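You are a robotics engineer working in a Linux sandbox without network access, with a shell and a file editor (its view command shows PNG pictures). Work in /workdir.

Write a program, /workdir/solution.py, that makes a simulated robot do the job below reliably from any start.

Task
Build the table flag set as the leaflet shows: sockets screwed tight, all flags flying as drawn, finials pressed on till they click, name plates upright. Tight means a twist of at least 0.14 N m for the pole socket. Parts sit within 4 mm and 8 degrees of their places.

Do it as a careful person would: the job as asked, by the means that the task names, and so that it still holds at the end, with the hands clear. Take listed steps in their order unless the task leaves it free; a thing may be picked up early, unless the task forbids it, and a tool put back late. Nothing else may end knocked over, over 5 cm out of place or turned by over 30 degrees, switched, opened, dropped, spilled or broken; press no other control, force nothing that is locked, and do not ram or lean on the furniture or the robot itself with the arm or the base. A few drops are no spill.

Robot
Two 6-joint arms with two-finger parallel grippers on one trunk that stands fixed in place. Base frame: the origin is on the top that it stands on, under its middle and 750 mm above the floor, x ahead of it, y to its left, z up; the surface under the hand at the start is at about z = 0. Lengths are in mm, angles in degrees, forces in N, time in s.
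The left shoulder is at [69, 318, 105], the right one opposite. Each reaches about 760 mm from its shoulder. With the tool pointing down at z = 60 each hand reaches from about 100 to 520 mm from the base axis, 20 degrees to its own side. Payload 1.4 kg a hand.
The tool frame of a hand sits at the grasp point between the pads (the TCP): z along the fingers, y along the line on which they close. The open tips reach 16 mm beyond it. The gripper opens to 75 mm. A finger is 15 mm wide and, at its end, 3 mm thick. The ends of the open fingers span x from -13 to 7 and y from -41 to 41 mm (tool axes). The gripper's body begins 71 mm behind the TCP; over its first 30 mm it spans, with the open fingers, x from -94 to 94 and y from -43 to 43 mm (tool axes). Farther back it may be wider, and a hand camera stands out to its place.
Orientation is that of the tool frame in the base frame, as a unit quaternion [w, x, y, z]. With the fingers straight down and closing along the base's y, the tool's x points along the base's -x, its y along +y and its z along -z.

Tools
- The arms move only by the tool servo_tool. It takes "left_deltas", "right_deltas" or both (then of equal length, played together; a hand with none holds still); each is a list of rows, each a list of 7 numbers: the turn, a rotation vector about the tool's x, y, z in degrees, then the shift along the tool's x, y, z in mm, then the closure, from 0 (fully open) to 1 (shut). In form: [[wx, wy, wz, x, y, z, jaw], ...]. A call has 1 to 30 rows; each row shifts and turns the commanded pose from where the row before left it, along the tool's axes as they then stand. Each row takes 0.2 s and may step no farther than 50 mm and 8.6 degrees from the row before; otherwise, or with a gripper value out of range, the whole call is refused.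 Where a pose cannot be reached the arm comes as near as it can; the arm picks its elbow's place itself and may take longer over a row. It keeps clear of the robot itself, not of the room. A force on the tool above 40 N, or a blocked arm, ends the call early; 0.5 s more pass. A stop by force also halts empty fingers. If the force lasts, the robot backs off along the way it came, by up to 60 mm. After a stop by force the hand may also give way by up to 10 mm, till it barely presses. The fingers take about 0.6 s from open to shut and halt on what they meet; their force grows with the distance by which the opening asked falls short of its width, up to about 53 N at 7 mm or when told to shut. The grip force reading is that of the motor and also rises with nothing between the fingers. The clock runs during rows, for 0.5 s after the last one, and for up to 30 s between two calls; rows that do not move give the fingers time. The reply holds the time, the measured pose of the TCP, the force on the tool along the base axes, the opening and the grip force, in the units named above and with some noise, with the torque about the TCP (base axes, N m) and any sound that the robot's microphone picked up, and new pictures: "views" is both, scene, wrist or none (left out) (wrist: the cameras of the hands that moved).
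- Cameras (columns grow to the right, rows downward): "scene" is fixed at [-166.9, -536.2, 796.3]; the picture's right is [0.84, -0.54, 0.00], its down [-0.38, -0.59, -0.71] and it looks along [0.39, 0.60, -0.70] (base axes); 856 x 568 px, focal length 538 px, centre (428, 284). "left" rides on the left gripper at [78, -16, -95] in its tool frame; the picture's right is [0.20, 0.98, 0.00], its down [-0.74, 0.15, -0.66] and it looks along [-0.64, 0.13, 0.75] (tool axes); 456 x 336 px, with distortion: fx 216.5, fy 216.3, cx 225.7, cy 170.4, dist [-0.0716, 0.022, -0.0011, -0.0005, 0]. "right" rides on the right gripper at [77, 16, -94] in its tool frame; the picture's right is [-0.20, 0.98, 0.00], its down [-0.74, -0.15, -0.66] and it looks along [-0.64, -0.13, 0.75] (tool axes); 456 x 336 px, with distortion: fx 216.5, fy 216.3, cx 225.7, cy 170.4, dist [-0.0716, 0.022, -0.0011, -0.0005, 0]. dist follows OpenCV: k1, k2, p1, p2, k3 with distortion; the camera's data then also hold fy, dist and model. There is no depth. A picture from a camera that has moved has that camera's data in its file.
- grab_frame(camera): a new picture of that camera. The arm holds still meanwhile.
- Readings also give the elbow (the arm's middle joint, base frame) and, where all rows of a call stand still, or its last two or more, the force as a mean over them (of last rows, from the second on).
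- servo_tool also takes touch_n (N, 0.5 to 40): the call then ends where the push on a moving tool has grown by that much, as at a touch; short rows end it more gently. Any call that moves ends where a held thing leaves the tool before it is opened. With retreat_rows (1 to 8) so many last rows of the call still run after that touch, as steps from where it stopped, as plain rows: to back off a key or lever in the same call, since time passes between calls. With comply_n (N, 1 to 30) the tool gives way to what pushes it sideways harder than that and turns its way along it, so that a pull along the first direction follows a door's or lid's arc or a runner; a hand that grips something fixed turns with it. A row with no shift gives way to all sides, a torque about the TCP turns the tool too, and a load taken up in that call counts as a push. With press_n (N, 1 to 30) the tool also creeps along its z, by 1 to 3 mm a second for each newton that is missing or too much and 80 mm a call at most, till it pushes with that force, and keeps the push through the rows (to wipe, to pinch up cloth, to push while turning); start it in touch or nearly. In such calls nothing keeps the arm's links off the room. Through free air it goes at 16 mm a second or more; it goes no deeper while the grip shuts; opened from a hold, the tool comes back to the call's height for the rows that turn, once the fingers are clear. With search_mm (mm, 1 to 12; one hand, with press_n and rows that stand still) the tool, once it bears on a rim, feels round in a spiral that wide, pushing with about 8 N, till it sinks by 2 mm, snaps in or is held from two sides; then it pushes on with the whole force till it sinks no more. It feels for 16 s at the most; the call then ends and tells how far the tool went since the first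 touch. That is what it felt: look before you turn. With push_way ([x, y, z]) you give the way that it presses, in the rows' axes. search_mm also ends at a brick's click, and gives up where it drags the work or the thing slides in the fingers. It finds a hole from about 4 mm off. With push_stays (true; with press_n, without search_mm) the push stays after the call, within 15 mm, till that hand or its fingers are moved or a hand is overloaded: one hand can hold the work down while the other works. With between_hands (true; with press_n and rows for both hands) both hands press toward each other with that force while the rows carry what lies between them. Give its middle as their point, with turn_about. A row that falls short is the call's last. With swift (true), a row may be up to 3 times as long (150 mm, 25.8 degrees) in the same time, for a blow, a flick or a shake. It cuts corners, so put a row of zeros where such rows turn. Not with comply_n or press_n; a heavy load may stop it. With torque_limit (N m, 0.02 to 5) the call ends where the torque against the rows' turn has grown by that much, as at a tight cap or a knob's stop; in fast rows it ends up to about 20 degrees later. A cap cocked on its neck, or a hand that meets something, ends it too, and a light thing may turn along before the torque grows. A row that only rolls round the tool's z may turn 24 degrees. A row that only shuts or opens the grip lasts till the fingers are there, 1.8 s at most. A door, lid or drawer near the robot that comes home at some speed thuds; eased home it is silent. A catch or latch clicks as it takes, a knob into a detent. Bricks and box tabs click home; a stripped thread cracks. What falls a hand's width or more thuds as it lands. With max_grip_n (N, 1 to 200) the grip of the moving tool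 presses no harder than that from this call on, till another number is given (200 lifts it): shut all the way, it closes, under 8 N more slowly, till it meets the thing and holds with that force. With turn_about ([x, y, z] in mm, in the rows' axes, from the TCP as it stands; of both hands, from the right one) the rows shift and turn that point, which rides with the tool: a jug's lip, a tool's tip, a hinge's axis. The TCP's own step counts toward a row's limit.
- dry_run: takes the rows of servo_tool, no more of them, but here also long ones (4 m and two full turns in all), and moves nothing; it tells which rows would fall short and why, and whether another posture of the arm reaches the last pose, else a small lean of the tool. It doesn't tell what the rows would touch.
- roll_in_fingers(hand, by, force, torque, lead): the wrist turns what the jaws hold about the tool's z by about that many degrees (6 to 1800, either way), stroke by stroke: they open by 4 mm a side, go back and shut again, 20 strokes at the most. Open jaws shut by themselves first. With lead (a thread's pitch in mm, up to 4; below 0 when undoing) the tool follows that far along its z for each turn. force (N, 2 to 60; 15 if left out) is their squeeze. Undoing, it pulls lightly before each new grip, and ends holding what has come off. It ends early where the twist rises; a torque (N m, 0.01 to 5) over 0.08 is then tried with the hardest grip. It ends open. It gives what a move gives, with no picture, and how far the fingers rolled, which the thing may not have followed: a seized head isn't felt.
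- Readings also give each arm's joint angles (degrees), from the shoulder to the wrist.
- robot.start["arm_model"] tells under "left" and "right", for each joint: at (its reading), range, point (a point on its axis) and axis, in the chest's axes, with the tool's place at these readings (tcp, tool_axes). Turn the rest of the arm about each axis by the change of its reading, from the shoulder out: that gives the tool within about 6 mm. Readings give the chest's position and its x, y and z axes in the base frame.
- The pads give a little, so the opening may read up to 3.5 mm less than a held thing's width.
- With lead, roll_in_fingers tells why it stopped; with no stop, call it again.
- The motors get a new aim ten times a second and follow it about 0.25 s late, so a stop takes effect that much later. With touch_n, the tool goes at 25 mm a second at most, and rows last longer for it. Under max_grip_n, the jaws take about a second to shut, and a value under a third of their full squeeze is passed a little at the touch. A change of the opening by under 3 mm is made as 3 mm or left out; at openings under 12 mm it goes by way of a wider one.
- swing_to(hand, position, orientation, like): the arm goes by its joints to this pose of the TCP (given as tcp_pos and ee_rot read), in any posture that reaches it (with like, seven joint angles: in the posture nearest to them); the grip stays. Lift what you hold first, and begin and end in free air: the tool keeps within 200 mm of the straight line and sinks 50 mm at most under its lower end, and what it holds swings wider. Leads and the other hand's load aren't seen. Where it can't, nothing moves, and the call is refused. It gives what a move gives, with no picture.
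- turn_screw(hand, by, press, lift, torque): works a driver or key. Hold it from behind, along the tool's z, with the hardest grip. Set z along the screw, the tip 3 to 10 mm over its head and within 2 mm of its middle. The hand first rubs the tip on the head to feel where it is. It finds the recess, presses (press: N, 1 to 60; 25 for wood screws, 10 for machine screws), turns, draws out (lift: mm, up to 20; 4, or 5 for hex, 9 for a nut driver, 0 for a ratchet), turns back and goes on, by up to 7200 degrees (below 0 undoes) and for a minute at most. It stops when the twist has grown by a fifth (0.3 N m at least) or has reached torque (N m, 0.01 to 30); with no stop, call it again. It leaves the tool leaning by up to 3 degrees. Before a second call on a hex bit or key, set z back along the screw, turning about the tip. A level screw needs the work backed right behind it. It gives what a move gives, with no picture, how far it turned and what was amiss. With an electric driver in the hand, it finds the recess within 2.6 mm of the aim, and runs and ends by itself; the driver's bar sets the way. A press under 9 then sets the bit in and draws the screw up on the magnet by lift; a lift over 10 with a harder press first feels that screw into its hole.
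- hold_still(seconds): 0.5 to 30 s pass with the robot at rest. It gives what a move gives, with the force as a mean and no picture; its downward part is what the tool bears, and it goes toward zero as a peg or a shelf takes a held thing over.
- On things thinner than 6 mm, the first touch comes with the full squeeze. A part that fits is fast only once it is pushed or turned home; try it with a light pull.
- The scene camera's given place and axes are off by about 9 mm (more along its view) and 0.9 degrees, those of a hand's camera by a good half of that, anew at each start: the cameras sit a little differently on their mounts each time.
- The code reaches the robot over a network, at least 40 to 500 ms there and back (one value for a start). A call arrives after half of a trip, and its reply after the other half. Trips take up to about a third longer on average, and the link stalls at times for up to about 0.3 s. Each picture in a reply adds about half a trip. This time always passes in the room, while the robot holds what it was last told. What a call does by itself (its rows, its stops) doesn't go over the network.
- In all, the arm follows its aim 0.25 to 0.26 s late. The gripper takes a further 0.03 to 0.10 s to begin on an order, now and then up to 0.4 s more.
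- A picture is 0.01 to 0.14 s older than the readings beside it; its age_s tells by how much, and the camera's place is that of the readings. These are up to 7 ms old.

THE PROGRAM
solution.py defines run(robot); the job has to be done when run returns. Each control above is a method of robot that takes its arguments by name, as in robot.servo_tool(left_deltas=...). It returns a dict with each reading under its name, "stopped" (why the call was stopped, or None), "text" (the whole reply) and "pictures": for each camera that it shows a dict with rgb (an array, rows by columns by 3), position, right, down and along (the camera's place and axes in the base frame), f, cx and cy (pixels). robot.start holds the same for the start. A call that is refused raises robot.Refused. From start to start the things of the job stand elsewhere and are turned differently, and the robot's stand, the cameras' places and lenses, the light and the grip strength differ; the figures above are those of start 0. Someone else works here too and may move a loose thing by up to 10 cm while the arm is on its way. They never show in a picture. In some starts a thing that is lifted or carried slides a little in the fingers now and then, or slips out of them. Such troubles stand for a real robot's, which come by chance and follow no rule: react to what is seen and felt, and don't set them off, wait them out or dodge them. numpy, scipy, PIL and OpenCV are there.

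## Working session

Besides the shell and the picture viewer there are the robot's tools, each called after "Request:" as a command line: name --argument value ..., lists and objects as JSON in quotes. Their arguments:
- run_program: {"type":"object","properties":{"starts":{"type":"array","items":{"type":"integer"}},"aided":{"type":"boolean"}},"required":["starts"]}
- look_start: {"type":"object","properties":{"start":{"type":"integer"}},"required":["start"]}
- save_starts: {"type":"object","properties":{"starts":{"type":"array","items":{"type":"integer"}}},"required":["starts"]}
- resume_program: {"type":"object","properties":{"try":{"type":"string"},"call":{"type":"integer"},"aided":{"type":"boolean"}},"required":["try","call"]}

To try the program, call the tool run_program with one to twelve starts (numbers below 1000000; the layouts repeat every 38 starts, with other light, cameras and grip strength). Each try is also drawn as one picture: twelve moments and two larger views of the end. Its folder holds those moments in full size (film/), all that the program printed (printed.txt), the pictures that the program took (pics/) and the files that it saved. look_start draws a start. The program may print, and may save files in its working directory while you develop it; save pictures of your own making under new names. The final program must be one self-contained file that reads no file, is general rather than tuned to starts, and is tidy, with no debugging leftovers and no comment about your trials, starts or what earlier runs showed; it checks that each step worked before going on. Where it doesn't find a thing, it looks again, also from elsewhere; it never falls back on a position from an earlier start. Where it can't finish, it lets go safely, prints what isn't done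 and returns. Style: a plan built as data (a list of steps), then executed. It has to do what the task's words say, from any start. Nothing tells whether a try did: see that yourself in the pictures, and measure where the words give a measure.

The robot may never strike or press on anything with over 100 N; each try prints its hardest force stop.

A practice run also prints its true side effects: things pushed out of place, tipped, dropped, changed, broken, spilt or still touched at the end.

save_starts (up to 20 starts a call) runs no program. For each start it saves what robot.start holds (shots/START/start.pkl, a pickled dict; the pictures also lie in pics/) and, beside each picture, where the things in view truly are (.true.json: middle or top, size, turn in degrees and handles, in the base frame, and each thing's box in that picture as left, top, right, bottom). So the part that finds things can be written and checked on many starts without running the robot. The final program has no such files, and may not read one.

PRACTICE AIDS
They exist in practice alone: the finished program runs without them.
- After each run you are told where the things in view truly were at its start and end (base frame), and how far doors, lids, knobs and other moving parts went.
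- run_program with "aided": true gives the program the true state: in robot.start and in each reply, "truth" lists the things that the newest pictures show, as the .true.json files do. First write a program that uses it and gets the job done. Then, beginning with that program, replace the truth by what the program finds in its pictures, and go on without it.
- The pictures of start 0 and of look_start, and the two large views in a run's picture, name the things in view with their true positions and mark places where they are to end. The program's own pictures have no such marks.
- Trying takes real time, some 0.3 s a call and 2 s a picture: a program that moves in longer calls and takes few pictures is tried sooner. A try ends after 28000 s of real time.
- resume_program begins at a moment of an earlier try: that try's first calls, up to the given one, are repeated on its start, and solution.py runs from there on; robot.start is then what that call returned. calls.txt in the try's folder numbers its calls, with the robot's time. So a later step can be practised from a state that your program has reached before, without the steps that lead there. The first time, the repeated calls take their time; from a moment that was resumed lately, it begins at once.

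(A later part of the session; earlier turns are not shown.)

View /workdir/v/a.png

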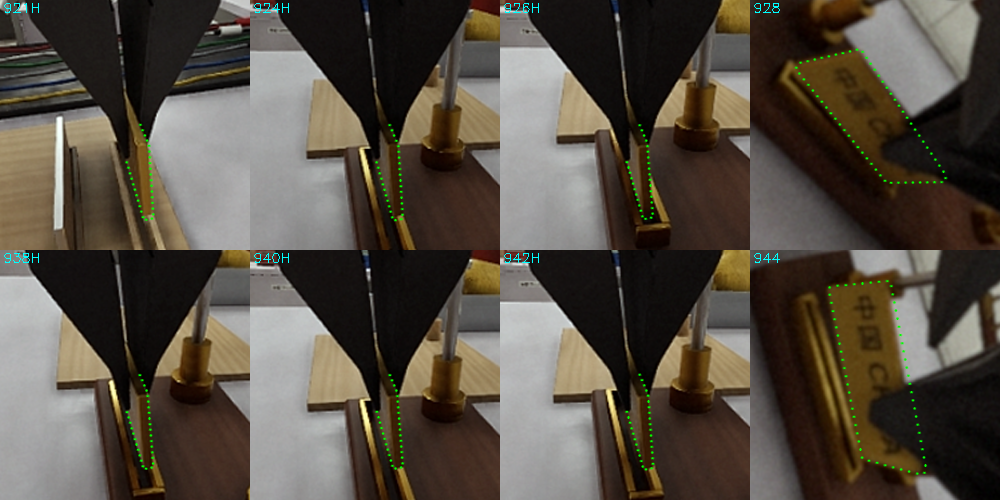

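```bash
cd /workdir && cat >> t48.py <<'E'
arm=cell.arms[0]; grips=SOCKET_GRIPS; tools=s.pose@grips.tools; hand=work_hand(arm,grips)
a=np.flatnonzero((np.abs(tools[:,2,Y])<.55)&(tools[:,2,Z]<.2)&above_table(tools,hand)); c=reach_costs(arm,tools[a],35); T=tools[a[np.isfinite(c)]]
sp=cell.space(arm,hand,[s])
out=np.array([sp.clearance(np.nan_to_num(arm.solve(x))) for x in (T,T@shift(z=-20),T@shift(z=-40),shift(z=17)@T,shift(z=35)@T,shift(25,0,15)@T)]).T
o=np.argsort(-out[:,:5].min(1))[:6]; print(np.c_[out[o],arm.solve(T[o]),lean(inverse(s.pose)@T[o])])
o=np.argsort(-out[:,[0,1,5]].min(1))[:4]; print(np.c_[out[o],arm.solve(T[o])])
q=arm.solve(T[o[:1]]@shift(z=-40)); tool=arm.frames(q)[:,6]; body=arm.body(q); h=moved_balls(tool,hand); g=moved_balls(tool,GUARDED_HULL)
print(gap_between(h,body[:,:3]),gap_between(h,body[:,3:12]),gap_between(g,body[:,2:3]),gap_between(g,GUARDED_FEET))
E
python t48.py | tail -12; python - <<'E'
from truth import things
import numpy as np
for s in range(38):
    T=things(s); 
    n=[(t['name'][:11],[int(x) for x in t['centre'][:2]]) for t in (T if isinstance(T,list) else T.values()) if any(k in t['name'] for k in('socket','finial','table flag','office flag')) and min(np.hypot(t['centre'][0]-60,abs(t['centre'][1])-300),999)<140]
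    if n: print(s,n,end='; ')
E
```

```text
right 38 60 0 0
[[ -0.8   6.1   8.9  -1.1  -2.1   2.8 -17.9  -6.3 140.3  67.7  -2.2  52.1 105. ]
 [  3.3  11.    8.    3.9  -2.3  12.1  21.5  -1.8 137.2  75.2  22.2  89.8  67.5]
 [  4.2   5.3  11.    5.8  -2.7   0.5  -5.5   3.3 134.5  73.2   6.2  66.7  97.5]
 [  5.3  11.4  11.    5.8  -2.7  12.6  14.4  -2.1 136.7  74.2  18.2  83.3  75. ]
 [ -1.9   4.3   8.8  -2.8  -1.8   3.2 -17.7  -6.3 141.   67.   -2.3  52.4 105. ]
 [  5.6  13.4  14.3   6.1  -2.9   7.7   0.8   0.6 135.3  73.2  10.1  71.8  90. ]]
[[  6.9   9.8  10.7   2.3  -7.2  13.8   4.   -0.1 136.1  73.6   8.5  74.7]
 [  6.3   8.8  10.4   0.6  -8.9  13.2  20.1  -1.7 136.9  75.7  -7.1 -91.5]
 [  6.2  11.   11.3   4.4  -4.5  13.2   8.6  -1.4 136.2  73.7  13.6  78.4]
 [  6.2  12.2  12.5   5.8  -2.9  13.2   7.4  -1.3 136.   73.5  14.2  77.3]]
[45.2] [64.5] [10.7] [43.]
0 [('pole socket', [191, 294])]; 3 [('pole socket', [129, 206])]; 6 [('pole socket', [193, 285])]; 16 [('pole socket', [170, 322])]; 17 [('finial', [197, 282])]; 19 [('finial', [182, 275])]; 36 [('finial', [179, 325])]; 
```

```bash
cd /workdir && ./seg.sh 036_start55 415 100 150 | grep -v -E "confirmed|board seen|pick miss|side view" | cut -c1-120 | sed -n 3,12p; ./seg.sh 036_start55 521 34 150 | grep -v -E "confirmed|side view" | cut -c1-140; python - <<'E'
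from tt import *
track('036_start55','flag pole',521,600)
E
```

```text
pole scores 0.93 0.93 (known 0.93 0.93), 0.8 mm from where it was, lean 0
move: left cost 0.0 w 7.7 grasp at [ 1.87 3.24 69.52] tilt 60 goal [324.39 43.38 37.1 ] lean 0
the pole has slid in the fingers (0.44)
in hand: width 7.0 support 0.86 n 90 [-1.13 -0.35 4.95 0.05 -2.16 0.05] [0.51 0.18 0.84 0.17 0.52 0.98]
move: left cost 0.0 w 7.7 grasp at [ 1.45 3.19 64.85] tilt 62 goal [324.39 43.38 37.1 ] lean 0
in hand: width 7.0 support 0.85 n 93 [ 0.66 -0.63 -1.95 -0.59 -0.52 -0.26] [0.47 0.17 0.65 0.15 0.44 0.99]
base seen 0.30 0.91 [ 0.34 -0.53 -0.64] [-0.05 -0.04 -0.03]
in hand: width 7.0 support 0.79 n 89 [-1.34 0.43 0.79 0.3 0.92 0.26] [0.49 0.19 0.78 0.17 0.46 0.99]
base seen 0.26 0.95 [ 0.19 -0.52 0.02] [ 0.03 -0.05 -0.05]
peck [0. 0.] above [-0.25 -0.1 1.94] reached [-0.23 0.76 0.93] [-0.49 0.75 0.75] [-2.5 1.7 5.8]
== ck 521 clock 1472 cpu 68 next 0 stand the Germany pole in its socket
## stand the Germany pole in its socket 0
pole scores 0.91 0.91 (known 0.91 0.91), 0.7 mm from where it was, lean 0
move: left cost 0.0 w 7.7 grasp at [-0.71 2.63 62.09] tilt 50 goal [219.61 38.1 36.62] lean 0
pole board seen 0.85 0.93 [-1.29 0.61 0.2 ] [ 0.09 -0.11 0.26]
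pick miss [0.26 2.55 1.5 0.24 0.65 0.06]
the pole has slid in the fingers (0.45)
in hand: width 7.2 support 0.57 n 102 [-3.72 -0.87 0.55 -0.14 0.34 -0.26] [0.16 0.16 0.14 0.11 0.14 0.96]
pole board seen 0.75 0.89 [-1.14 0.79 0.1 ] [ 0.04 -0.15 0.22]
move: left cost 0.0 w 7.7 grasp at [-1.65 2.72 61.87] tilt 50 goal [219.61 38.1 36.62] lean 0
in hand: width 7.2 support 0.44 n 101 [ 0.12 -0.19 0.26 0.04 0.08 -0.05] [0.17 0.15 0.15 0.11 0.16 0.98]
base seen 0.38 0.92 [ 0.9 -0.18 0.44] [ 0.02 -0.13 0.01]
in hand: width 7.2 support 0.44 n 103 [-0.11 0.1 -0.06 0.01 0.02 0.01] [0.18 0.14 0.15 0.11 0.16 0.97]
base seen 0.40 0.90 [-0.02 -0.08 0.11] [ 0.03 0.01 -0.06]
peck [0. 0.] above [ 2.27 -1.79 3.01] reached [ 6.13 -0.55 -0.4 ] [ 7.05 1.17 -0.12] [1.6 0.4 4.5]
peck [0. 0.] above [ 3.63 -1.99 3.3 ] reached [ 7.67 -1.9 -0.44] [ 8.51 -0.85 -0.36] [0.3 0.8 4.7]
in hand: width 7.2 support 0.52 n 102 [-0.58 0.13 -0.46 -0.12 0.04 0.25] [0.18 0.15 0.14 0.11 0.15 0.98]
in hand: width 7.2 support 0.56 n 138 [ 0.01 -0.12 -0.17 0.03 0.15 0.01] [0.16 0.14 0.13 0.1 0.14 0.97]
base seen 0.39 0.77 [-0.22 0.15 0.41] [-0.07 0. -0.1 ]
peck [0. 0.] above [ 4.81 -2.9 2.16] reached [ 9.29 -6.43 -8.28] [ 9.29 -6.43 -8.28] [ 0. -0.8 2. ]
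lower 15.698885645162285 [0. 0. 0. 0. 0. 0.] [ 0. -0.8 2. ] 28.9 7.2
lower -0.7290523287789199 [ -3.03 2.66 -16.51 0.61 1.27 -0.05] [0.3 0.4 1.8] 29.0 7.2
base seen 0.48 0.94 [-1.16 0.3 -0.89] [0.09 0.03 0.09]
base seen 0.48 0.87 [ 0.31 1.12 -0.86] [-0.04 0.02 -0.21]
seat support 0.38
pole scores 0.50 0.50 (known 0.33 0.33), 33.4 mm from where it was, lean 2
pole scores 0.45 0.45 (known 0.35 0.35), 21.0 mm from where it was, lean 2
pole scores 0.43 0.43 (known 0.39 0.39), 16.3 mm from where it was, lean 2
the pole is not where it was
TROUBLE at call 638 []
stand the Germany pole in its socket: not every pole is to be seen
521 (325, 33, 115, 106, 0) (407, 366, 87, -90, 0) (430, 35, 115, -140, 0); 537 (325, 33, 115, 106, 0) (409, 365, 129, -90, 0) (430, 35, 115, -140, 0); 540 (222, 37, 159, 74, 2) (325, 33, 115, 106, 0) (430, 35, 115, -140, 0); 542 (222, 37, 145, 74, 2) (325, 33, 115, 106, 0) (430, 35, 115, -140, 0); 558 (219, 35, 144, 75, 3) (325, 33, 115, 106, 0) (430, 35, 115, -140, 0); 560 (219, 35, 143, 75, 3) (325, 33, 115, 106, 0) (430, 35, 115, -140, 0); 573 (201, -22, 21, -171, 102) (325, 33, 115, 106, 0) (430, 35, 115, -140, 0); 
```

```bash
cd /workdir && awk '$1=="==" && $3==521 {on=1} on' runs/036_start55/out.txt | grep "line up" | head -7 | sed 's/  */ /g'; python lag.py 036_start55 540 556 | cut -c1-90; python - <<'E'
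import glob,re,numpy as np
A=[]
for fn in sorted(glob.glob('/workdir/runs/036*/out.txt')):
    step=''
    for l in open(fn):
        if l.startswith('## '): step=l[3:8]+l.split()[-2][:3]
        if l.strip().startswith('peck'):
            v=[np.array(x.split(),float) for x in re.findall(r'\[([^\]]*)\]',l)]
            A.append((fn[-10:-8],step,np.linalg.norm(v[1][:2]-v[0]),np.linalg.norm(v[3][:2]-v[0]),v[3][2],v[1][2]))
import collections
for k in sorted({a[1] for a in A}):
    B=np.array([a[2:] for a in A if a[1]==k]); 
    print(k,len(B),'lineup miss',np.percentile(B[:,0],[50,90,100]).round(1),'in:',(B[:,2]<-3.5).sum(),'drift when in',np.sort(B[B[:,2]<-3.5,1])[-4:].round(1),'above z',np.percentile(B[:,3],[0,10,50,90,100]).round(1))
E
```

```text
 line up 0.4 [0.61 0.43 0.23] [-0.51 0.06 0.54 -0.38 -0.09 -1.09]
 line up 0.7 [0.35 3.72 2.38] [-0.43 -0.43 0.99 -1.5 0.21 -1.19]
 line up 0.4 [-2.35 1.69 0. ] [-0.65 -0.2 1.05 -1.5 0.33 -1.29]
 line up 0.4 [-3.72 1.82 0.29] [-0.77 -0.12 1.06 -1.5 0.4 -1.46]
 line up 0.7 [-3.22 2.25 1.96] [-0.94 -0.14 1.3 -1.5 0.22 -1.5 ]
 line up 0.4 [-4.93 2.69 -0.85] [-0.96 -0.11 0.99 -1.5 0.32 -1.5 ]
540 l [-28.4   1.2 120.8  57.5  52.6 -88.8] [ 2.2  3.7  6.1  0.5 -0.7 -0.3] []
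541 l [-28.2   2.5 122.8  54.3  52.3 -88.5] [ 1.7  2.6  6.8  0.3 -0.1 -0.5] []
542 l [-28.2   2.5 122.8  54.3  52.3 -88.4] [ 1.6  2.6  6.8  0.2 -0.2 -0.5] []
543 l [-28.5   1.7 124.   52.5  52.4 -89.8] [ 2.1  3.1  7.   0.2 -0.5 -0.2] []
544 l [-28.8   1.8 124.1  52.6  52.4 -90.4] [ 1.7  3.   7.   0.4 -0.2 -0. ] []
545 l [-28.8   1.7 124.4  52.2  52.6 -90.4] [ 1.2  2.9  6.9  0.2 -0.3  0. ] []
546 l [-28.7   2.3 123.6  53.   52.6 -89.7] [ 2.2  2.9  7.5  0.3 -0.1 -0.2] []
547 l [-28.8   2.9 124.7  52.1  53.7 -89.7] [ 1.8  1.  14.7 -1.  -0.2  0.1] []
548 l [-28.8   3.4 124.7  52.   54.6 -89.7] [ 1.7 -0.1 15.1 -1.6  0.6  0.1] []
549 l [-28.7   1.5 121.9  55.6  51.9 -89.6] [ 0.6  3.  -0.   0.2  1.  -0.2] []
550 l [-28.7   1.9 123.9  53.1  52.3 -90.1] [ 1.8  3.7  7.2  0.6 -0.1 -0. ] []
551 l [-28.8   2.  123.7  53.4  52.5 -90. ] [ 2.3  3.4  8.3  0.6 -0.1 -0.1] []
552 l [-28.8   1.9 124.6  52.5  52.6 -90.2] [ 1.5  3.6  5.9  0.4 -0.2 -0. ] []
553 l [-28.7   1.9 124.2  52.7  52.8 -89.7] [ 1.8  3.7  7.4  0.1 -0.5 -0.2] []
554 l [-28.7   2.8 124.9  52.5  53.8 -88.8] [ 1.5  1.7 14.7 -1.  -0.2 -0.4] []
555 l [-28.5   3.1 125.3  52.1  54.8 -88.9] [ 1.4  1.6 14.6 -1.7  0.6 -0.1] []
556 l [-28.6   1.8 121.9  56.   52.2 -88.9] [ 0.7  4.2 -0.5  0.1  1.2 -0.3] []
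fly tfla 23 lineup miss [0.4 1.  1.7] in: 22 drift when in [2.9 2.9 5.2 5.6] above z [0.8 2.1 3.3 3.8 7.1]
pressfin 25 lineup miss [0.4 1.7 4.4] in: 20 drift when in [1.5 2.8 3.4 4.3] above z [-2.8  1.8  2.8  5.1  8.9]
screwtig 56 lineup miss [0.5 1.3 2.3] in: 30 drift when in [2.8 3.  3.  3.3] above z [0.1 1.6 2.8 4.2 5.3]
standslo 34 lineup miss [0.8 1.3 1.8] in: 21 drift when in [1.8 2.1 2.5 2.6] above z [-0.8  0.5  2.6  4.5  6.1]
standsoc 71 lineup miss [0.5 1.3 5.6] in: 36 drift when in [ 3.7  4.8  4.9 11.3] above z [0.4 1.7 3.  4.  5.2]
```

```bash
cd /workdir && cat > t49.py <<'E'
from lag import *
run=sys.argv[1]; hand=sys.argv[2]; lo,hi=int(sys.argv[3]),int(sys.argv[4]); L=load(run)
for n,h,c,read,r in lags(run):
    if h[0]==hand and lo<=n<=hi and 'views' in L[n-1][1]:
        root=shift(60,300*SIDES[h]); print(n,(solve_joints(root,c)-read).round(1).tolist(),end='\n')
E
python t49.py 036_start55 l 340 600 | awk 'NR%2==0' | head -32; python - <<'E'
from cl import *
L=load('036_start55'); print([(i+1,c[1].get('hand')) for i,c in enumerate(L) if c[0]=='swing_to'])
E
```

```text
344 [0.2, 0.3, 0.2, -0.0, 0.4, 0.4]
363 [0.4, 0.4, -0.2, 0.5, -0.3, -0.3]
389 [0.1, -0.6, 0.6, -0.5, 0.5, 0.8]
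399 [-0.3, -1.2, -0.6, 0.5, 0.5, -0.4]
403 [-0.2, 0.5, 0.7, -0.8, 0.4, -0.3]
418 [-0.1, 0.3, 0.6, 0.3, 0.7, -0.3]
422 [-0.5, 0.3, 0.4, -0.0, 0.5, 0.1]
431 [0.2, 0.3, 0.6, -0.9, 0.8, -0.9]
444 [-0.1, 0.8, 0.4, -0.5, 0.5, -0.3]
497 [-0.3, 0.5, 1.2, -2.3, 0.1, -0.8]
524 [0.3, -0.3, 2.1, -0.7, 0.9, -0.5]
529 [-0.2, 0.5, 1.4, -1.3, -0.6, -0.1]
540 [-0.7, 0.3, 1.7, -3.0, 0.8, -1.7]
558 [-1.0, 0.4, 1.7, -3.6, 0.1, -1.8]
581 [-1.0, -0.2, 2.0, -2.2, 0.8, -2.1]
[(2, 'left'), (4, 'right'), (157, 'left'), (214, 'left'), (340, 'left'), (385, 'left'), (589, 'left')]
```

```bash
cd /workdir && cat > t50.py <<'E'
from S import *
from cl import load
np.set_printoptions(precision=1,suppress=True,linewidth=170)
L=load('036_start55'); root=shift(60,300)
def integ(f,ns):
    cmd=None; out=[]
    for n,(name,k,r) in enumerate(L,1):
        if name=='swing_to' and k['hand']=='left': cmd=pose(Rotation.from_quat(np.roll(k['orientation'],-1)).as_matrix(),k['position'])
        elif 'left_deltas' in k and cmd is not None:
            for row in k['left_deltas']: cmd=f(cmd,np.array(row))
        if n in ns:
            a=r['left_joint angles']; read=np.array([-a[0],a[1],a[3],a[4],-(a[5]-90),-a[6]]); out.append(solve_joints(root,cmd)-read)
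    return np.array(out)
ns=(497,540,558)
for name,f in (('plain',lambda c,r:c@twist(np.r_[r[3:6],r[:3]])),('r1',lambda c,r:c@twist(np.r_[r[3:6],r[:3]].round(1))),('r2',lambda c,r:c@twist(np.r_[r[3:6],r[:3]].round(2)))):
    print(name,*integ(f,ns))
ns=list(range(444,499)); o=integ(lambda c,r:c@twist(np.r_[r[3:6],r[:3]]),ns)
for n,x in zip(ns,o):
    k=L[n-1][1]
    if len(k.get('left_deltas',[]))==9 and n%2==0 or n in(444,497): print(n,x,L[n-1][2]['left_wrist_force'],end=' | ')
E
python t50.py; ./seg.sh 036_start55 415 100 150 | grep -E "peck" | cut -c1-120
```

```text
plain [-0.3  0.5  1.2 -2.3  0.1 -0.8] [-0.7  0.3  1.7 -3.   0.8 -1.7] [-1.   0.4  1.7 -3.6  0.1 -1.8]
r1 [-0.2 -3.8  4.2 -7.1 -3.6 -7.8] [ -2.3  -3.4   2.7  -7.1  -3.2 -11.3] [-2.1 -3.1  2.3 -6.4 -4.  -9.8]
r2 [-0.3  0.6  1.  -1.7  0.1 -0.5] [-0.7  0.5  1.5 -2.3  0.8 -1.4] [-0.9  0.6  1.5 -3.   0.2 -1.5]
444 [-0.1  0.8  0.4 -0.5  0.5 -0.3] [1.0, 0.4, 2.1] | 452 [-0.   0.6  0.9 -1.5  0.4 -0.6] [3.2, 0.7, 2.0] | 458 [-0.2  0.6  0.9 -1.4  0.3 -0.6] [0.6, 1.5, 1.8] | 464 [-0.2  0.2  1.2 -1.8  0.4 -0.7] [0.2, -0.1, 1.7] | 468 [-0.2  0.1  1.5 -2.   0.3 -0.8] [-0.7, 0.3, 1.9] | 476 [-0.3  0.1  1.4 -2.1  0.2 -0.9] [0.6, 0.5, 2.1] | 490 [-0.2  0.3  1.1 -2.1  0.4 -0.8] [-0.6, 0.3, 1.8] | 492 [-0.4  0.4  1.4 -2.4  0.3 -0.9] [1.3, 0.9, 2.6] | 496 [-0.3  0.5  1.2 -2.3  0.1 -0.9] [0.2, -0.6, 1.9] | 497 [-0.3  0.5  1.2 -2.3  0.1 -0.8] [-0.1, -0.9, 2.1] | peck [0. 0.] above [-0.25 -0.1 1.94] reached [-0.23 0.76 0.93] [-0.49 0.75 0.75] [-2.5 1.7 5.8]
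peck [1. 0.5] above [1.18 0.62 3.27] reached [1.2 5.01 2.71] [1.12 5.97 2.83] [3.2 1. 4.1]
peck [0. 0.] above [-0.02 -0.19 1.93] reached [-1.69 0.98 -0.04] [-1.51 1.37 -0.1 ] [2.1 2.5 4.5]
peck [0. 1.25] above [-0.44 0.99 2.82] reached [-1.08 2.14 0.15] [-0.98 2.16 0.13] [-1.6 1.5 3.8]
peck [1.5 0. ] above [ 0.92 -0.04 2.94] reached [1.64 3.4 1.18] [1.89 4.49 1.07] [-0.8 0.5 3.8]
peck [0. 0.] above [ 0.3 -0.31 2.48] reached [-0.2 1.01 -1.72] [-0.16 1.15 -1.84] [1.6 2. 3.8]
peck [-0.75 0.75] above [-1.59 0.22 2.35] reached [-0.49 1. -2.2 ] [-0.37 1.01 -2.01] [-0.8 2.3 3.6]
peck [0.25 1.25] above [-0.26 0.3 3.04] reached [ 1.56 3.8 -0.06] [ 3.13 5.21 -0.15] [-1.5 -0.2 3. ]
peck [1.25 1. ] above [1.36 0.45 3.58] reached [ 3.42 2.78 -0.13] [ 4.18 3.83 -0.04] [-2.2 -0.2 3.8]
peck [0. 0.] above [ 0.98 -0.64 2.26] reached [3.65 1.19 0.26] [1.84 2.37 0.13] [-3.2 -0.6 4.2]
peck [-0.5 0.25] above [-0.03 0.05 1.71] reached [-0.14 0.32 -7.1 ] [-0.14 0.32 -7.1 ] [-1.2 1.2 2.5]
peck [0. 0.] above [ 2.27 -1.79 3.01] reached [ 6.13 -0.55 -0.4 ] [ 7.05 1.17 -0.12] [1.6 0.4 4.5]
peck [0. 0.] above [ 3.63 -1.99 3.3 ] reached [ 7.67 -1.9 -0.44] [ 8.51 -0.85 -0.36] [0.3 0.8 4.7]
peck [0. 0.] above [ 4.81 -2.9 2.16] reached [ 9.29 -6.43 -8.28] [ 9.29 -6.43 -8.28] [ 0. -0.8 2. ]
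```

```bash
cd /workdir && python - <<'E'
from tt import *
for run,name,lo,hi in (('46','german table',0,560),('46','china name',0,880),('51','german table',0,680),('51','office flag',0,780),('52','pole socket',336,430),('48','finial',600,680),('52','finial',700,770),('53','finial',841,900),('53','chinese',665,770)):
    print(run,name,end=': '); 
    import io,contextlib
    b=io.StringIO()
    with contextlib.redirect_stdout(b): track('036_start'+run,name,lo,hi)
    s=b.getvalue().replace(', ',','); print(s[:520].strip())
E
```

```text
46 german table: 7 (333,-231,37,-96,1);
46 china name: 7 (320,-363,25,-6,0);
51 german table: 7 (348,-252,37,-90,1); 521 (348,-252,37,-88,1); 629 (345,-251,77,-88,1); 632 (242,-114,230,-111,1); 634 (241,-114,230,-111,1); 641 (238,-110,232,-111,0); 653 (166,-36,4,-112,90);
51 office flag: 7 (288,-252,37,-90,1); 521 (286,-253,37,-89,1); 618 (286,-253,37,-90,1); 754 (282,-252,75,-90,1); 757 (275,-17,228,-111,2); 773 (276,-20,146,-113,4);
52 pole socket: 340 (291,-47,41,73,0) (456,375,17,-30,121); 352 (291,-47,41,73,0) (460,376,50,-24,120); 354 (291,-47,41,73,0) (336,106,42,-19,89) (370,-115,41,101,0); 362 (291,-47,41,73,0) (335,99,12,-65,101) (370,-115,41,101,0); 374 (291,-47,41,73,0) (332,95,40,-56,100) (370,-115,41,101,0); 376 (291,-47,41,73,0) (331,105,50,-81,24) (370,-115,41,101,0); 384 (291,-47,41,73,0) (338,96,19,-80,0) (370,-115,41,101,0); 389 (291,-47,41,73,0) (336,97,19,-80,0) (370,-115,41,101,0); 403 (291,-47,41,73,0) (337,98,49,-88,0) (370,-115,41,101,0
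48 finial: 600 (311,326,16,28,86) (341,241,16,157,86) (379,207,16,78,86); 670 (311,326,16,28,86) (340,241,47,157,86) (379,207,16,78,86); 674 (158,55,214,77,1) (311,326,16,28,86) (379,207,16,78,86);
52 finial: 700 (322,277,16,127,86) (334,229,16,7,86) (440,227,16,128,86); 770 (322,277,16,127,86) (334,229,16,7,86) (440,224,47,127,86);
53 finial: 843 (338,176,199,90,2) (340,76,199,153,1) (476,462,8,-154,106); 863 (338,176,199,90,2) (340,76,199,153,1) (474,463,39,-153,106); 866 (207,65,43,122,85) (338,176,199,90,2) (340,76,199,153,1); 874 (209,64,8,122,86) (338,176,199,90,2) (340,76,199,153,1); 892 (209,65,42,122,86) (338,176,199,90,2) (340,76,199,153,1); 895 (338,176,199,90,2) (340,76,199,153,1) (342,-30,213,166,4);
53 chinese: 665 (419,-170,37,-13,2); 677 (420,-166,74,-9,2); 680 (382,196,224,15,3); 682 (382,196,225,15,2); 696 (383,191,146,10,3); 708 (302,156,146,-146,3); 710 (294,175,146,-171,3); 714 (298,163,146,-156,4); 719 (306,202,149,154,2); 724 (295,194,145,165,4); 727 (295,171,146,-166,4); 737 (323,140,146,-109,3); 760 (324,140,146,-108,3); 768 (339,138,146,-87,3);
```

```bash
cd /workdir && ./seg.sh 036_start51 613 40 150 | grep -v -E "confirmed|board seen|pick miss|scores" | cut -c1-140 | sed -n 7,22p; python cl.py 036_start51 644 645 646 647 648 649 650| cut -c13-150; ./seg.sh 036_start53 665 60 150 | grep -v -E "confirmed|board seen|pick miss|in hand|side v" | cut -c1-130 | sed -n 5,24p; python t43.py 036_start53 701 703 704 705 707 711 714 716 | cut -c1-140
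```

```text
in hand: width 0.6 support 0.74 n 161 [ 0.36 -0.06 -0.26 0.15 0.14 0.04] [0.45 0.11 0.21 0.11 0.14 0.08]
side view 0.85 n 223 [ 0.94 1. -0.41] way [-0.55 0.68 0.48]
in hand: width 0.6 support 0.84 n 315 [ 0.08 -0.06 -0.16 0.05 0.21 -0.04] [0.29 0.1 0.15 0.1 0.1 0.07]
top seen 0.79 n 171 [-5.63 3.79 0.9 ] [0.19 0.37 0.3 ] from foot [-2.91 4.42 -4.12]
peck [0. 0.] above [ 0.11 -0.46 3.14] reached [-3.28 1.37 -1.97] [-4.25 2.15 -1.59] [ 1.1 -0.1 2.3]
in hand: width 0.6 support 0.67 n 161 [ 0.39 0.14 -0.15 -0.02 -0.04 0.23] [0.49 0.12 0.23 0.11 0.15 0.08]
side view 0.92 n 194 [ 1.24 0.53 -0.12] way [-0.67 0.63 0.39]
in hand: width 0.6 support 0.81 n 322 [-0.05 -0.09 -0.06 0.04 0.03 -0.08] [0.3 0.1 0.14 0.1 0.09 0.07]
top seen 0.87 n 163 [-3.37 2.21 3.61] [0.19 0.35 0.29] from foot [-3.51 1.97 -2.49]
peck [0. 0.] above [-0.21 0.21 3.67] reached [ 0.28 0.29 -9.93] [ 0.28 0.29 -9.93] [2.8 1.6 5.1]
lower 69.57852343757563 [0. 0. 0. 0. 0. 0.] [2.8 1.6 5.1] 52.9 0.6
lower 46.8215086204691 [ -1.77 -0.57 -22.76 -0.01 -0.03 0.15] [2.6 0.6 3.5] 52.9 0.6
lower 22.873202191859832 [ -2.16 -1.78 -46.52 -0.24 0.34 -0.09] [2.1 3.1 2.3] 53.1 0.6
lower -0.231404596328872 [ -0.82 -1.62 -69.5 -0.45 0.45 -0.16] [1.3 1.2 2.9] 53.7 0.6
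flag seen 0.15 0.42 [ -2.54 -1.36 0.13 1.03 -0.08 158.57]
flag seen 0.06 0.37 [ -2.35 -1.28 -0.04 1.68 -0.82 144.05]
644 servo left 16 jaw 0.0 {} t 1861.1 z 342.8 w 74.9 g 0.1 F [-1.5, 1.4, -5.9]  
645 servo right 9 jaw 1.0 {} t 1863.8 z 247.3 w 0.6 g 52.4 F [3.3, -1.0, 6.4]  
646 servo right 7 jaw 1.0 {} t 1865.9 z 233.7 w 0.6 g 52.9 F [2.8, 1.6, 5.1]  
647 servo right 8 jaw 1.0 {'max_grip_n': 4} t 1868.2 z 211.0 w 0.6 g 52.9 F [2.6, 0.6, 3.5]  
648 servo right 8 jaw 1.0 {'max_grip_n': 4} t 1870.5 z 187.4 w 0.6 g 53.1 F [2.1, 3.1, 2.3]  
649 servo right 8 jaw 1.0 {'max_grip_n': 4} t 1872.9 z 164.4 w 0.6 g 53.7 F [1.3, 1.2, 2.9]  
650 servo right 2 jaw 0.76 {} t 1874.2 z 164.6 w 17.6 g 0.1 F [2.2, 1.9, 2.2]  
move: right cost 2.9 w 14.6 grasp at [-5.94 -6.34 49.33] tilt 58 goal [342.55 174.21 119.34] lean 0
flag yaw 100.00000000000001 14.6 28
the Chinese flag has slid in the fingers (0.66)
top seen 0.90 n 208 [-0.89 -1.13 -0.86] [0.27 0.3 0.13] from foot [-2.72 -3.14 -2.73]
peck [0. 0.] above [-0.31 -0.36 7.07] reached [ -1.12 -0.91 -14.18] [ -1.12 -0.91 -14.18] [1.6 2.1 1. ]
lower 59.96186681378819 [0. 0. 0. 0. 0. 0.] [1.6 2.1 1. ] 16.4 14.3
lower 35.44276168351092 [ -0.1 0.3 -24.41 -0.54 0.24 0. ] [2.9 5.3 2.2] 6.5 14.6
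lower 11.152311394565686 [ 0.68 -0.52 -48.76 -0.18 0.19 -0.08] [4.6 9.3 2.1] 7.0 14.6
lower -0.3560115320590427 [ -0.18 -0.31 -60.3 -0.11 0.03 -0.09] [1.9 3.9 1.6] 7.3 14.6
flag seen 0.57 0.65 [ -0.36 2.01 -1.24 -2.94 2.68 100.3 ]
push left 100.33501632539551 20.0 41
pushed [-3.38 0.44 -3.95 -0.07 -0.49 -0.19]
flag seen 0.29 0.48 [ 1.58 -1.49 -1.16 0.48 2.06 -55.92]
flag seen 0.16 0.41 [ 1.76 -1.74 -1.08 0.41 1.87 -55.69]
flag seen 0.06 0.32 [ 1.55 -1.64 -1.15 -0.14 1.36 -55.33]
Chinese flag scores 0.06 0.30 (known 0.06 0.30), 3.9 mm from where it was, lean 3
the Chinese flag is not where it was
Chinese flag scores 0.05 0.21 (known 0.05 0.21), 1.1 mm from where it was, lean 94
the Chinese flag is not where it was
Chinese flag scores 0.23 0.19 (known 0.04 0.14), 34.3 mm from where it was, lean 20
701 servo left 30 [378.3, 122.9, 169.3] [23.0, 3.1, 0.0, 93.9, 65.1, 91.7, 94.7] F [4.5, -0.9, 2.2] []
703 servo left 4 [345.9, 115.3, 166.6] [26.9, -2.2, 0.0, 99.8, 65.2, 92.9, 98.3] F [-2.0, 0.7, -2.4] []
704 servo left 6 [342.0, 117.9, 187.7] [26.9, -1.9, 0.0, 94.4, 70.9, 92.9, 98.2] F [-3.3, 1.1, -3.8] []
705 servo left 5 [324.8, 126.2, 190.1] [28.5, 1.0, 0.0, 88.9, 78.9, 96.1, 88.0] F [-3.2, 3.6, -4.5] []
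707 servo left 4 [329.1, 125.3, 195.2] [28.2, 1.8, 0.0, 86.9, 79.7, 95.8, 88.1] F [-2.5, 0.6, -1.9] []
711 servo left 19 [295.1, 131.2, 198.7] [36.3, -38.2, 0.0, 131.1, 32.1, 103.1, 53.2] F [-1.8, -1.6, 9.2] []
714 servo left 1 [294.9, 132.0, 195.5] [36.0, -37.9, 0.0, 131.1, 32.4, 102.5, 52.7] F [-4.3, -1.3, 5.8] []
716 servo left 15 [278.5, 183.0, 197.3] [-3.1, -19.1, 0.0, 116.9, 61.3, 33.3, -24.8] F [-10.4, -3.5, 8.4] []
```

```bash
cd /workdir && ./seg.sh 036_start51 1049 200 150 | grep -E "flag seen|push " | sed 's/flag seen //; s/\[.* \([-0-9.]*\) *\]/\1/; s/\(\.[0-9]\)[0-9]* /\1 /g' | tr '\n' ';' | cut -c1-1500; python - <<'E'
from tt import *
print()
for n in ('german t','office f','chinese t'): track('036_start51',n,1049,1196)
E
for s in 46 48 52; do echo; echo $s; awk '/## check/{on=1} on' runs/036_start$s/out.txt | grep -E "flag seen|push " | sed 's/ *flag seen //; s/\[.* \([-0-9.]*\) *\]/\1/; s/\(\.[0-9]\)[0-9]* /\1 /g; s/  */ /g' | tr '\n' ';' | cut -c1-600; done
```

```text
0.5 0.7 -8.87;push left -8.8 30.0 10;0.4 0.8 1.17;0.2 0.5 -3.37;0.4 0.5 ;0.4 0.5 -3.09;push left -3.0 20.0 9;0.1 0.5 -1.52;0.4 0.6 -0.96;0.5 0.6 4.06;push left 4.0 20.0 9;0.6 0.8 2.58;push left 2.5 20.0 9;0.9 0.9 1.05;0.7 0.7 -0.45;0.3 0.6 -4.12;push left -4.1 20.0 9;0.3 0.6 2.13;0.7 0.8 1.26;0.7 0.8 0.78;0.4 0.5 ;0.5 0.6 2.25;push left 2.2 30.0 8;0.3 0.5 -1.66;0.3 0.5 -1.05;0.5 0.6 -0.71;0.6 0.8 1.09;0.6 0.6 1.23;0.5 0.6 -0.48;0.7 0.8 1.18;

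1049 (233, -115, 146, -119, 4); 1063 (239, -118, 146, -110, 3); 
1049 (274, -19, 146, -114, 4); 1085 (275, -20, 146, -112, 4); 1136 (278, -21, 146, -109, 3); 1168 (276, -20, 146, -111, 4); 
1049 (319, 76, 146, -106, 4); 1104 (318, 76, 146, -108, 4); 1115 (317, 77, 146, -110, 4); 

46
0.8 0.9 4.51; push left 4.5 20.0 9;0.8 0.8 4.38; push left 4.3 20.0 10;0.8 0.8 ; push left 2.2 20.0 10;0.7 0.7 -0.01;0.6 0.6 1.03;0.7 0.8 1.34;0.7 0.8 0.03;0.4 0.6 0.71;0.7 0.8 1.27;

48
0.7 0.8 1.13;0.7 0.7 41.39; push left 41.3 20.0 21;0.6 0.7 -2.56; push right -2.5 20.0 9;0.4 0.6 ; push left 4.1 20.0 9;0.5 0.6 -3.26; push right -3.2 20.0 9;0.4 0.7 3.69; push left 3.6 20.0 9;0.6 0.7 -3.19;0.8 0.8 3.85; push right 3.8 20.0 9;0.7 0.9 3.78; push right 3.7 20.0 10;0.7 0.8 2.08;0.5 0.6 -1.69;0.5 0.7 -2.98; push right -2.9 20.0 8;0.5 0.7 ;0.6 0.8 2.11;0.7 0.9 0.48;0.6 0.7 -0.23;0.7 0.8 2.06;

52
0.7 0.8 0.64;0.6 0.7 ; push right 4.9 20.0 9;0.4 0.6 -1.02;0.6 0.8 0.15;0.7 0.8 ;0.5 0.6 -0.75;0.8 0.8 0.12;
```

```bash
cd /workdir && ./seg.sh 036_start50 510 130 150 | grep -E "move:|peck|lower|TROUBLE|slid|seat" | cut -c1-130 | tail -22; python - <<'E'
from tt import *
track('036_start50','flag pole',575,700,(390,-30,60)); track('036_start50','socket',500,700,(390,-30,60))
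E
./seg.sh 036_start52 389 30 150 | grep -E "move:|peck|pushed|TROUBLE|slid|seat|base seen|stroke" | cut -c1-130;  python - <<'E'
from tt import *
track('036_start52','socket',405,440,(211,22,60))
E
```

```text
peck [0. 0.] above [-0.31 0.03 2.21] reached [-0.4 -0.11 -2.56] [-0.08 -0.06 -2.75] [ 3.1 -0.7 2. ]
peck [ 1. -0.25] above [0.65 0.77 1.92] reached [-0.43 0.34 -2.72] [-0.8 0.49 -5.37] [-1.9 0.8 0.6]
peck [ 0.5 -1.25] above [ 1.57 -1.16 2.46] reached [ 0.3 -1.27 -1.5 ] [-1.03 -0.83 -5.1 ] [0.7 0.3 0.5]
peck [0. 0.] above [0.72 0.03 5.16] reached [-0.1 0.2 -2.52] [-1. -0.4 -3.52] [-2. 1.2 1.5]
peck [-0.75 0. ] above [-0.98 -0.07 3.76] reached [-1.09 -0.09 -3.23] [-1.25 -0.26 -4.71] [ 3.2 -0.4 1. ]
peck [0. 1.5] above [-0.56 2.44 0.39] reached [-0.33 0.64 -3.99] [-0.35 0.7 -6.51] [ 2. -0.1 0.4]
lower 17.486915810285353 [0. 0. 0. 0. 0. 0.] [ 2. -0.1 0.4] 43.9 7.0
lower 3.2630582050367565 [ -0.74 -0.26 -14.23 -0.31 -0.4 -0.07] [-3.6 1.2 0.3] 42.9 7.0
lower 3.0773738215826683 [ -0.62 -0.21 -14.41 -0.26 -0.44 -0.07] [-2.5 1. 0.2] 43.5 7.0
lower 2.031928974408423 [ -0.79 -0.08 -15.46 -0.14 -0.24 -0.07] [-5.8 0.6 1.2] 43.7 7.0
lower 0.8999562697066565 [ -0.9 -0.28 -16.59 -0.09 -0.11 -0.11] [-7.2 1.5 0.1] 44.1 7.0
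seat support 0.92
in seat? pole -0.9137502756910436 [-0.69 -0.28 -0.93]
move: right cost 11.3 w 14.6 grasp at [-4.37 13.46 32.07] tilt 80 goal [384.87 -21.56 119.29] lean 0
move: right cost 3.2 w 14.6 grasp at [-6.47 14.87 33.81] tilt 80 goal [384.87 -21.56 119.29] lean 0
peck [0. 0.] above [-0.27 -0.07 2.61] reached [ -2.23 -0.07 -14.69] [ -2.23 -0.07 -14.69] [-0.8 -1.6 3.5]
lower 59.17221970469599 [0. 0. 0. 0. 0. 0.] [-0.8 -1.6 3.5] 16.1 13.4
lower 35.507380137764684 [ 0.05 -1.11 -23.64 -0.04 0.06 -0.09] [-0.3 -0.7 2.5] 6.9 13.8
lower 11.946057352260155 [ -1.26 0.34 -47.24 0.02 -0.06 -0.16] [ 0.9 -0.9 2.1] 6.2 13.8
lower -1.4830682201297094 [ -1.04 0.59 -60.77 0.21 -0.39 -0.03] [-1. -0.3 4.1] 7.0 13.8
move: left cost 8.7 w 14.6 grasp at [-4.98 12.33 35.29] tilt 70 goal [279.9 -24.13 119.6 ] lean 0
move: left cost 2.5 w 14.6 grasp at [-6.6 15.26 34.8 ] tilt 70 goal [279.9 -24.13 119.6 ] lean 0
576 (389, -29, 144, 69, 0); 593 (390, -29, 167, 69, 2); 595 (390, -29, 161, 69, 1); 597 (388, -30, 150, 69, 1); 613 (389, -30, 143, 69, 0); 617 (389, -30, 142, 69, 0); 627 (391, -30, 171, 70, 2); 629 (388, -29, 166, 69, 1); 631 (387, -31, 153, 69, 1); 647 (386, -31, 143, 69, 0); 649 (386, -30, 142, 69, 0); 669 (389, -28, 141, 70, 0); 671 (389, -27, 140, 70, 0); 699 (389, -28, 115, 70, 0); 
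507 (389, -28, 41, 133, 0); 
move: left cost 0.2 w 17.3 grasp at [-2.91 0. 36. ] tilt 0 goal [206.18 21.74 23.28] lean 0
move: left cost 0.0 w 17.3 grasp at [-5.91 0.22 30.39] tilt 1 goal [206.18 21.74 23.28] lean 0
base seen 0.69 0.81 [0.04 0.95 0.06] [ 0.08 -0.1 -0.05]
base seen 0.67 0.80 [-0.25 0.09 -0.12] [0.04 0.12 0.04]
peck [0. 0.] above [-1.33 1.93 3.45] reached [ 0.54 -1.21 -8.11] [ 0.54 -1.21 -8.11] [ 0.7 -1.4 5.2]
pushed to [ 0.84 -1.62 26.63]
stroke left 27 0.0
base seen 0.56 0.84 [-0.23 0.83 -0.91] [-0.06 0.1 0. ]
TROUBLE at call 420 []
base seen 0.57 0.88 [-0.27 -0.11 0.87] [ 0.05 0.17 -0.07]
in seat? socket 3.90804207243351 [0.77 1.26 3.81]
in seat? socket 3.90804207243351 [0.77 1.26 3.81]
stroke left 27 0.0
base seen 0.56 0.83 [ 0.37 0.28 -0.8 ] [-0.03 -0.16 0.01]
base seen 0.54 0.85 [ 0.21 -0.16 0.11] [-0.03 0.02 0.02]
405 (212, 26, 68, 175, 0); 407 (212, 25, 54, 174, 0); 417 (211, 22, 45, 175, 0); 423 (211, 22, 45, 177, 0); 
```

```bash
cd /workdir && python lag.py 036_start52 414 422 | cut -c1-90; python t43.py 036_start52 416 417 418 419 | cut -c1-120; python vv.py 036_start52 socket 60 4 407 417 ; ./seg.sh 036_start50 510 130 150 | grep -E "lower|TROUBLE" | cut -c1-130 | head -8
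```

```text
414 l [-66.   16.2 100.9  62.2   0.7  50. ] [ 6.6 -1.7  7.5 -1.2 -2.  -0.5] []
415 l [-65.9  14.9  96.5  68.5   1.   50.1] [ 2.1  4.9 -9.8  1.5  0.  -0.5] []
416 l [-52.2   8.5 103.6  69.1   1.9 -94.1] [ 2.3  1.9 -5.8  0.7 -0.2 -1.1] []
417 l [-52.2   8.5 103.6  69.1   1.8 -94.1] [ 2.5  2.  -5.9  0.8 -0.3 -1.1] []
418 l [-52.4   7.4 106.8  65.9   2.4 -94.5] [ 0.9  7.4 24.2 -0.4 -0.7 -0.5] []
419 l [-52.3   7.  107.3  65.4   2.3 -93.7] [-2.8  7.  18.5 -0.4 -0.1 -0.8] []
420 l [-52.1   6.9 107.4  64.8   2.8 -93.6] [-1.8  5.1 19.  -1.2 -0.  -0.7] []
421 l [-51.6   5.6 102.6  71.1   2.3 -93.3] [-0.5  3.4 -8.6  0.6  0.7 -0.1] []
422 l [-52.8  13.  101.6  74.   -2.1 -99. ] [ 1.8  4.  -2.5 -0.4 -0.1 -0.2] []
416 servo left 24 [209.3, 27.5, 90.7] [52.2, 8.5, 0.0, 103.6, 69.1, 88.1, 94.1] F [1.0, -1.1, 0.4] []
417 servo left 1 [209.2, 27.5, 90.7] [52.2, 8.5, 0.0, 103.6, 69.1, 88.2, 94.1] F [1.8, -3.4, -0.3] []
418 servo left 5 [206.0, 27.5, 82.8] [52.4, 7.4, 0.0, 106.8, 65.9, 87.6, 94.5] F [1.9, 1.9, 18.3] []
419 servo left 5 [206.5, 28.0, 82.8] [52.3, 7.0, 0.0, 107.3, 65.4, 87.7, 93.7] F [-0.1, 2.6, 13.5] []
lower 18.322742328698453 [0. 0. 0. 0. 0. 0.] [-0.1 0.3 0.4] 44.1 7.0
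TROUBLE at call 591 []
lower 16.49344412213162 [0. 0. 0. 0. 0. 0.] [ 0. -0.3 0.6] 44.3 7.0
TROUBLE at call 625 []
lower 17.486915810285353 [0. 0. 0. 0. 0. 0.] [ 2. -0.1 0.4] 43.9 7.0
lower 3.2630582050367565 [ -0.74 -0.26 -14.23 -0.31 -0.4 -0.07] [-3.6 1.2 0.3] 42.9 7.0
lower 3.0773738215826683 [ -0.62 -0.21 -14.41 -0.26 -0.44 -0.07] [-2.5 1. 0.2] 43.5 7.0
lower 2.031928974408423 [ -0.79 -0.08 -15.46 -0.14 -0.24 -0.07] [-5.8 0.6 1.2] 43.7 7.0
```

View /workdir/v/a.png

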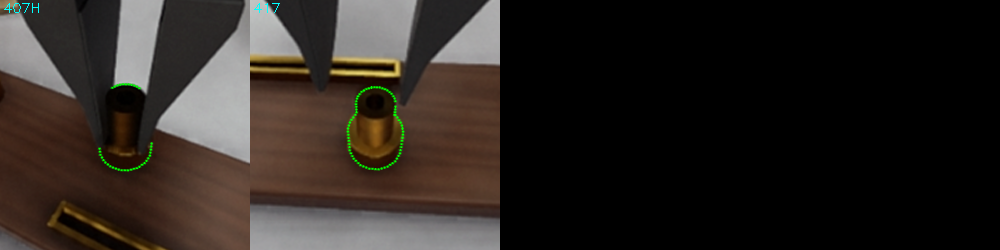

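```bash
cd /workdir && head -14 src/a_geometry.py; python - <<'E'
from cl import *
L=load('036_start48'); print({r['stopped'][:120] for n,k,r in L if r['stopped']}.pop())
E
grep -n "^def obstacle" -A4 src/b_shapes.py; grep -n "aim_known" src/*.py dev.py x3.py | cut -c1-110; cat ed.py; sed -n '/^JOINT_LOW/,/^def solve_joints/p' src/a_geometry.py | head -16
```

```text
import copy
import itertools
from dataclasses import dataclass

import cv2
import numpy as np
from scipy import sparse
from scipy.sparse import csgraph
from scipy.spatial import ConvexHull
from scipy.spatial.transform import Rotation

cv2.setNumThreads(1)
X, Y, Z = 0, 1, 2
UP = np.array([0.0, 0.0, 1.0])
stopped in row 3 (left hand): the torque grew by the amount asked; the commanded pose is now the measured one
110:def obstacle(name, solids, at=np.eye(4)):
111-    return Thing(Kind(name, solids), at)
112-
113-
114-# ---------------------------------------------------------------- the robot's own shape
src/f_arm.py:32:        self.aim_known, self.heard = False, ""
src/f_arm.py:87:                self.aim, self.aim_known = self.read, False
src/f_arm.py:102:        self.aim, self.aim_known = aim, True
src/f_arm.py:133:            self.aim, self.aim_known = self.read, False
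src/i_cell.py:77:        if not arm.aim_known and space.clearance(arm.joints)[0] > 8:
src/i_cell.py:81:        if not arm.aim_known and space.clearance(arm.joints)[0] > 8:
def sub(f,a,b):
    p='/workdir/src/'+f+'.py'; s=open(p).read(); assert s.count(a)==1,(f,s.count(a),a); open(p,'w').write(s.replace(a,b))
def between(f,a,b,new):
    """replace from the start of a up to (not including) b"""
    p='/workdir/src/'+f+'.py'; s=open(p).read(); assert s.count(a)==1,(f,s.count(a),a); i=s.index(a); j=s.index(b,i+1) if b else len(s); open(p,'w').write(s[:i]+new+s[j:])
JOINT_LOW = np.array([-148, -88, 2, -88, -82, -118.0])
JOINT_HIGH = np.array([148, 118, 175, 88, 82, 118.0])


def links(root, q, tool=TOOL):
    """The frames of the six links and of the tool, for joint angles q."""
    q, frames, T = np.asarray(q, float), [], root
    for k in range(6):
        T = T @ JOINT_STEPS[k] @ turn(JOINT_AXES[k], q[..., k])
        frames.append(T)
    return np.stack(frames + [T @ tool], -3)


def solve_joints(root, goal, tool=TOOL):
```

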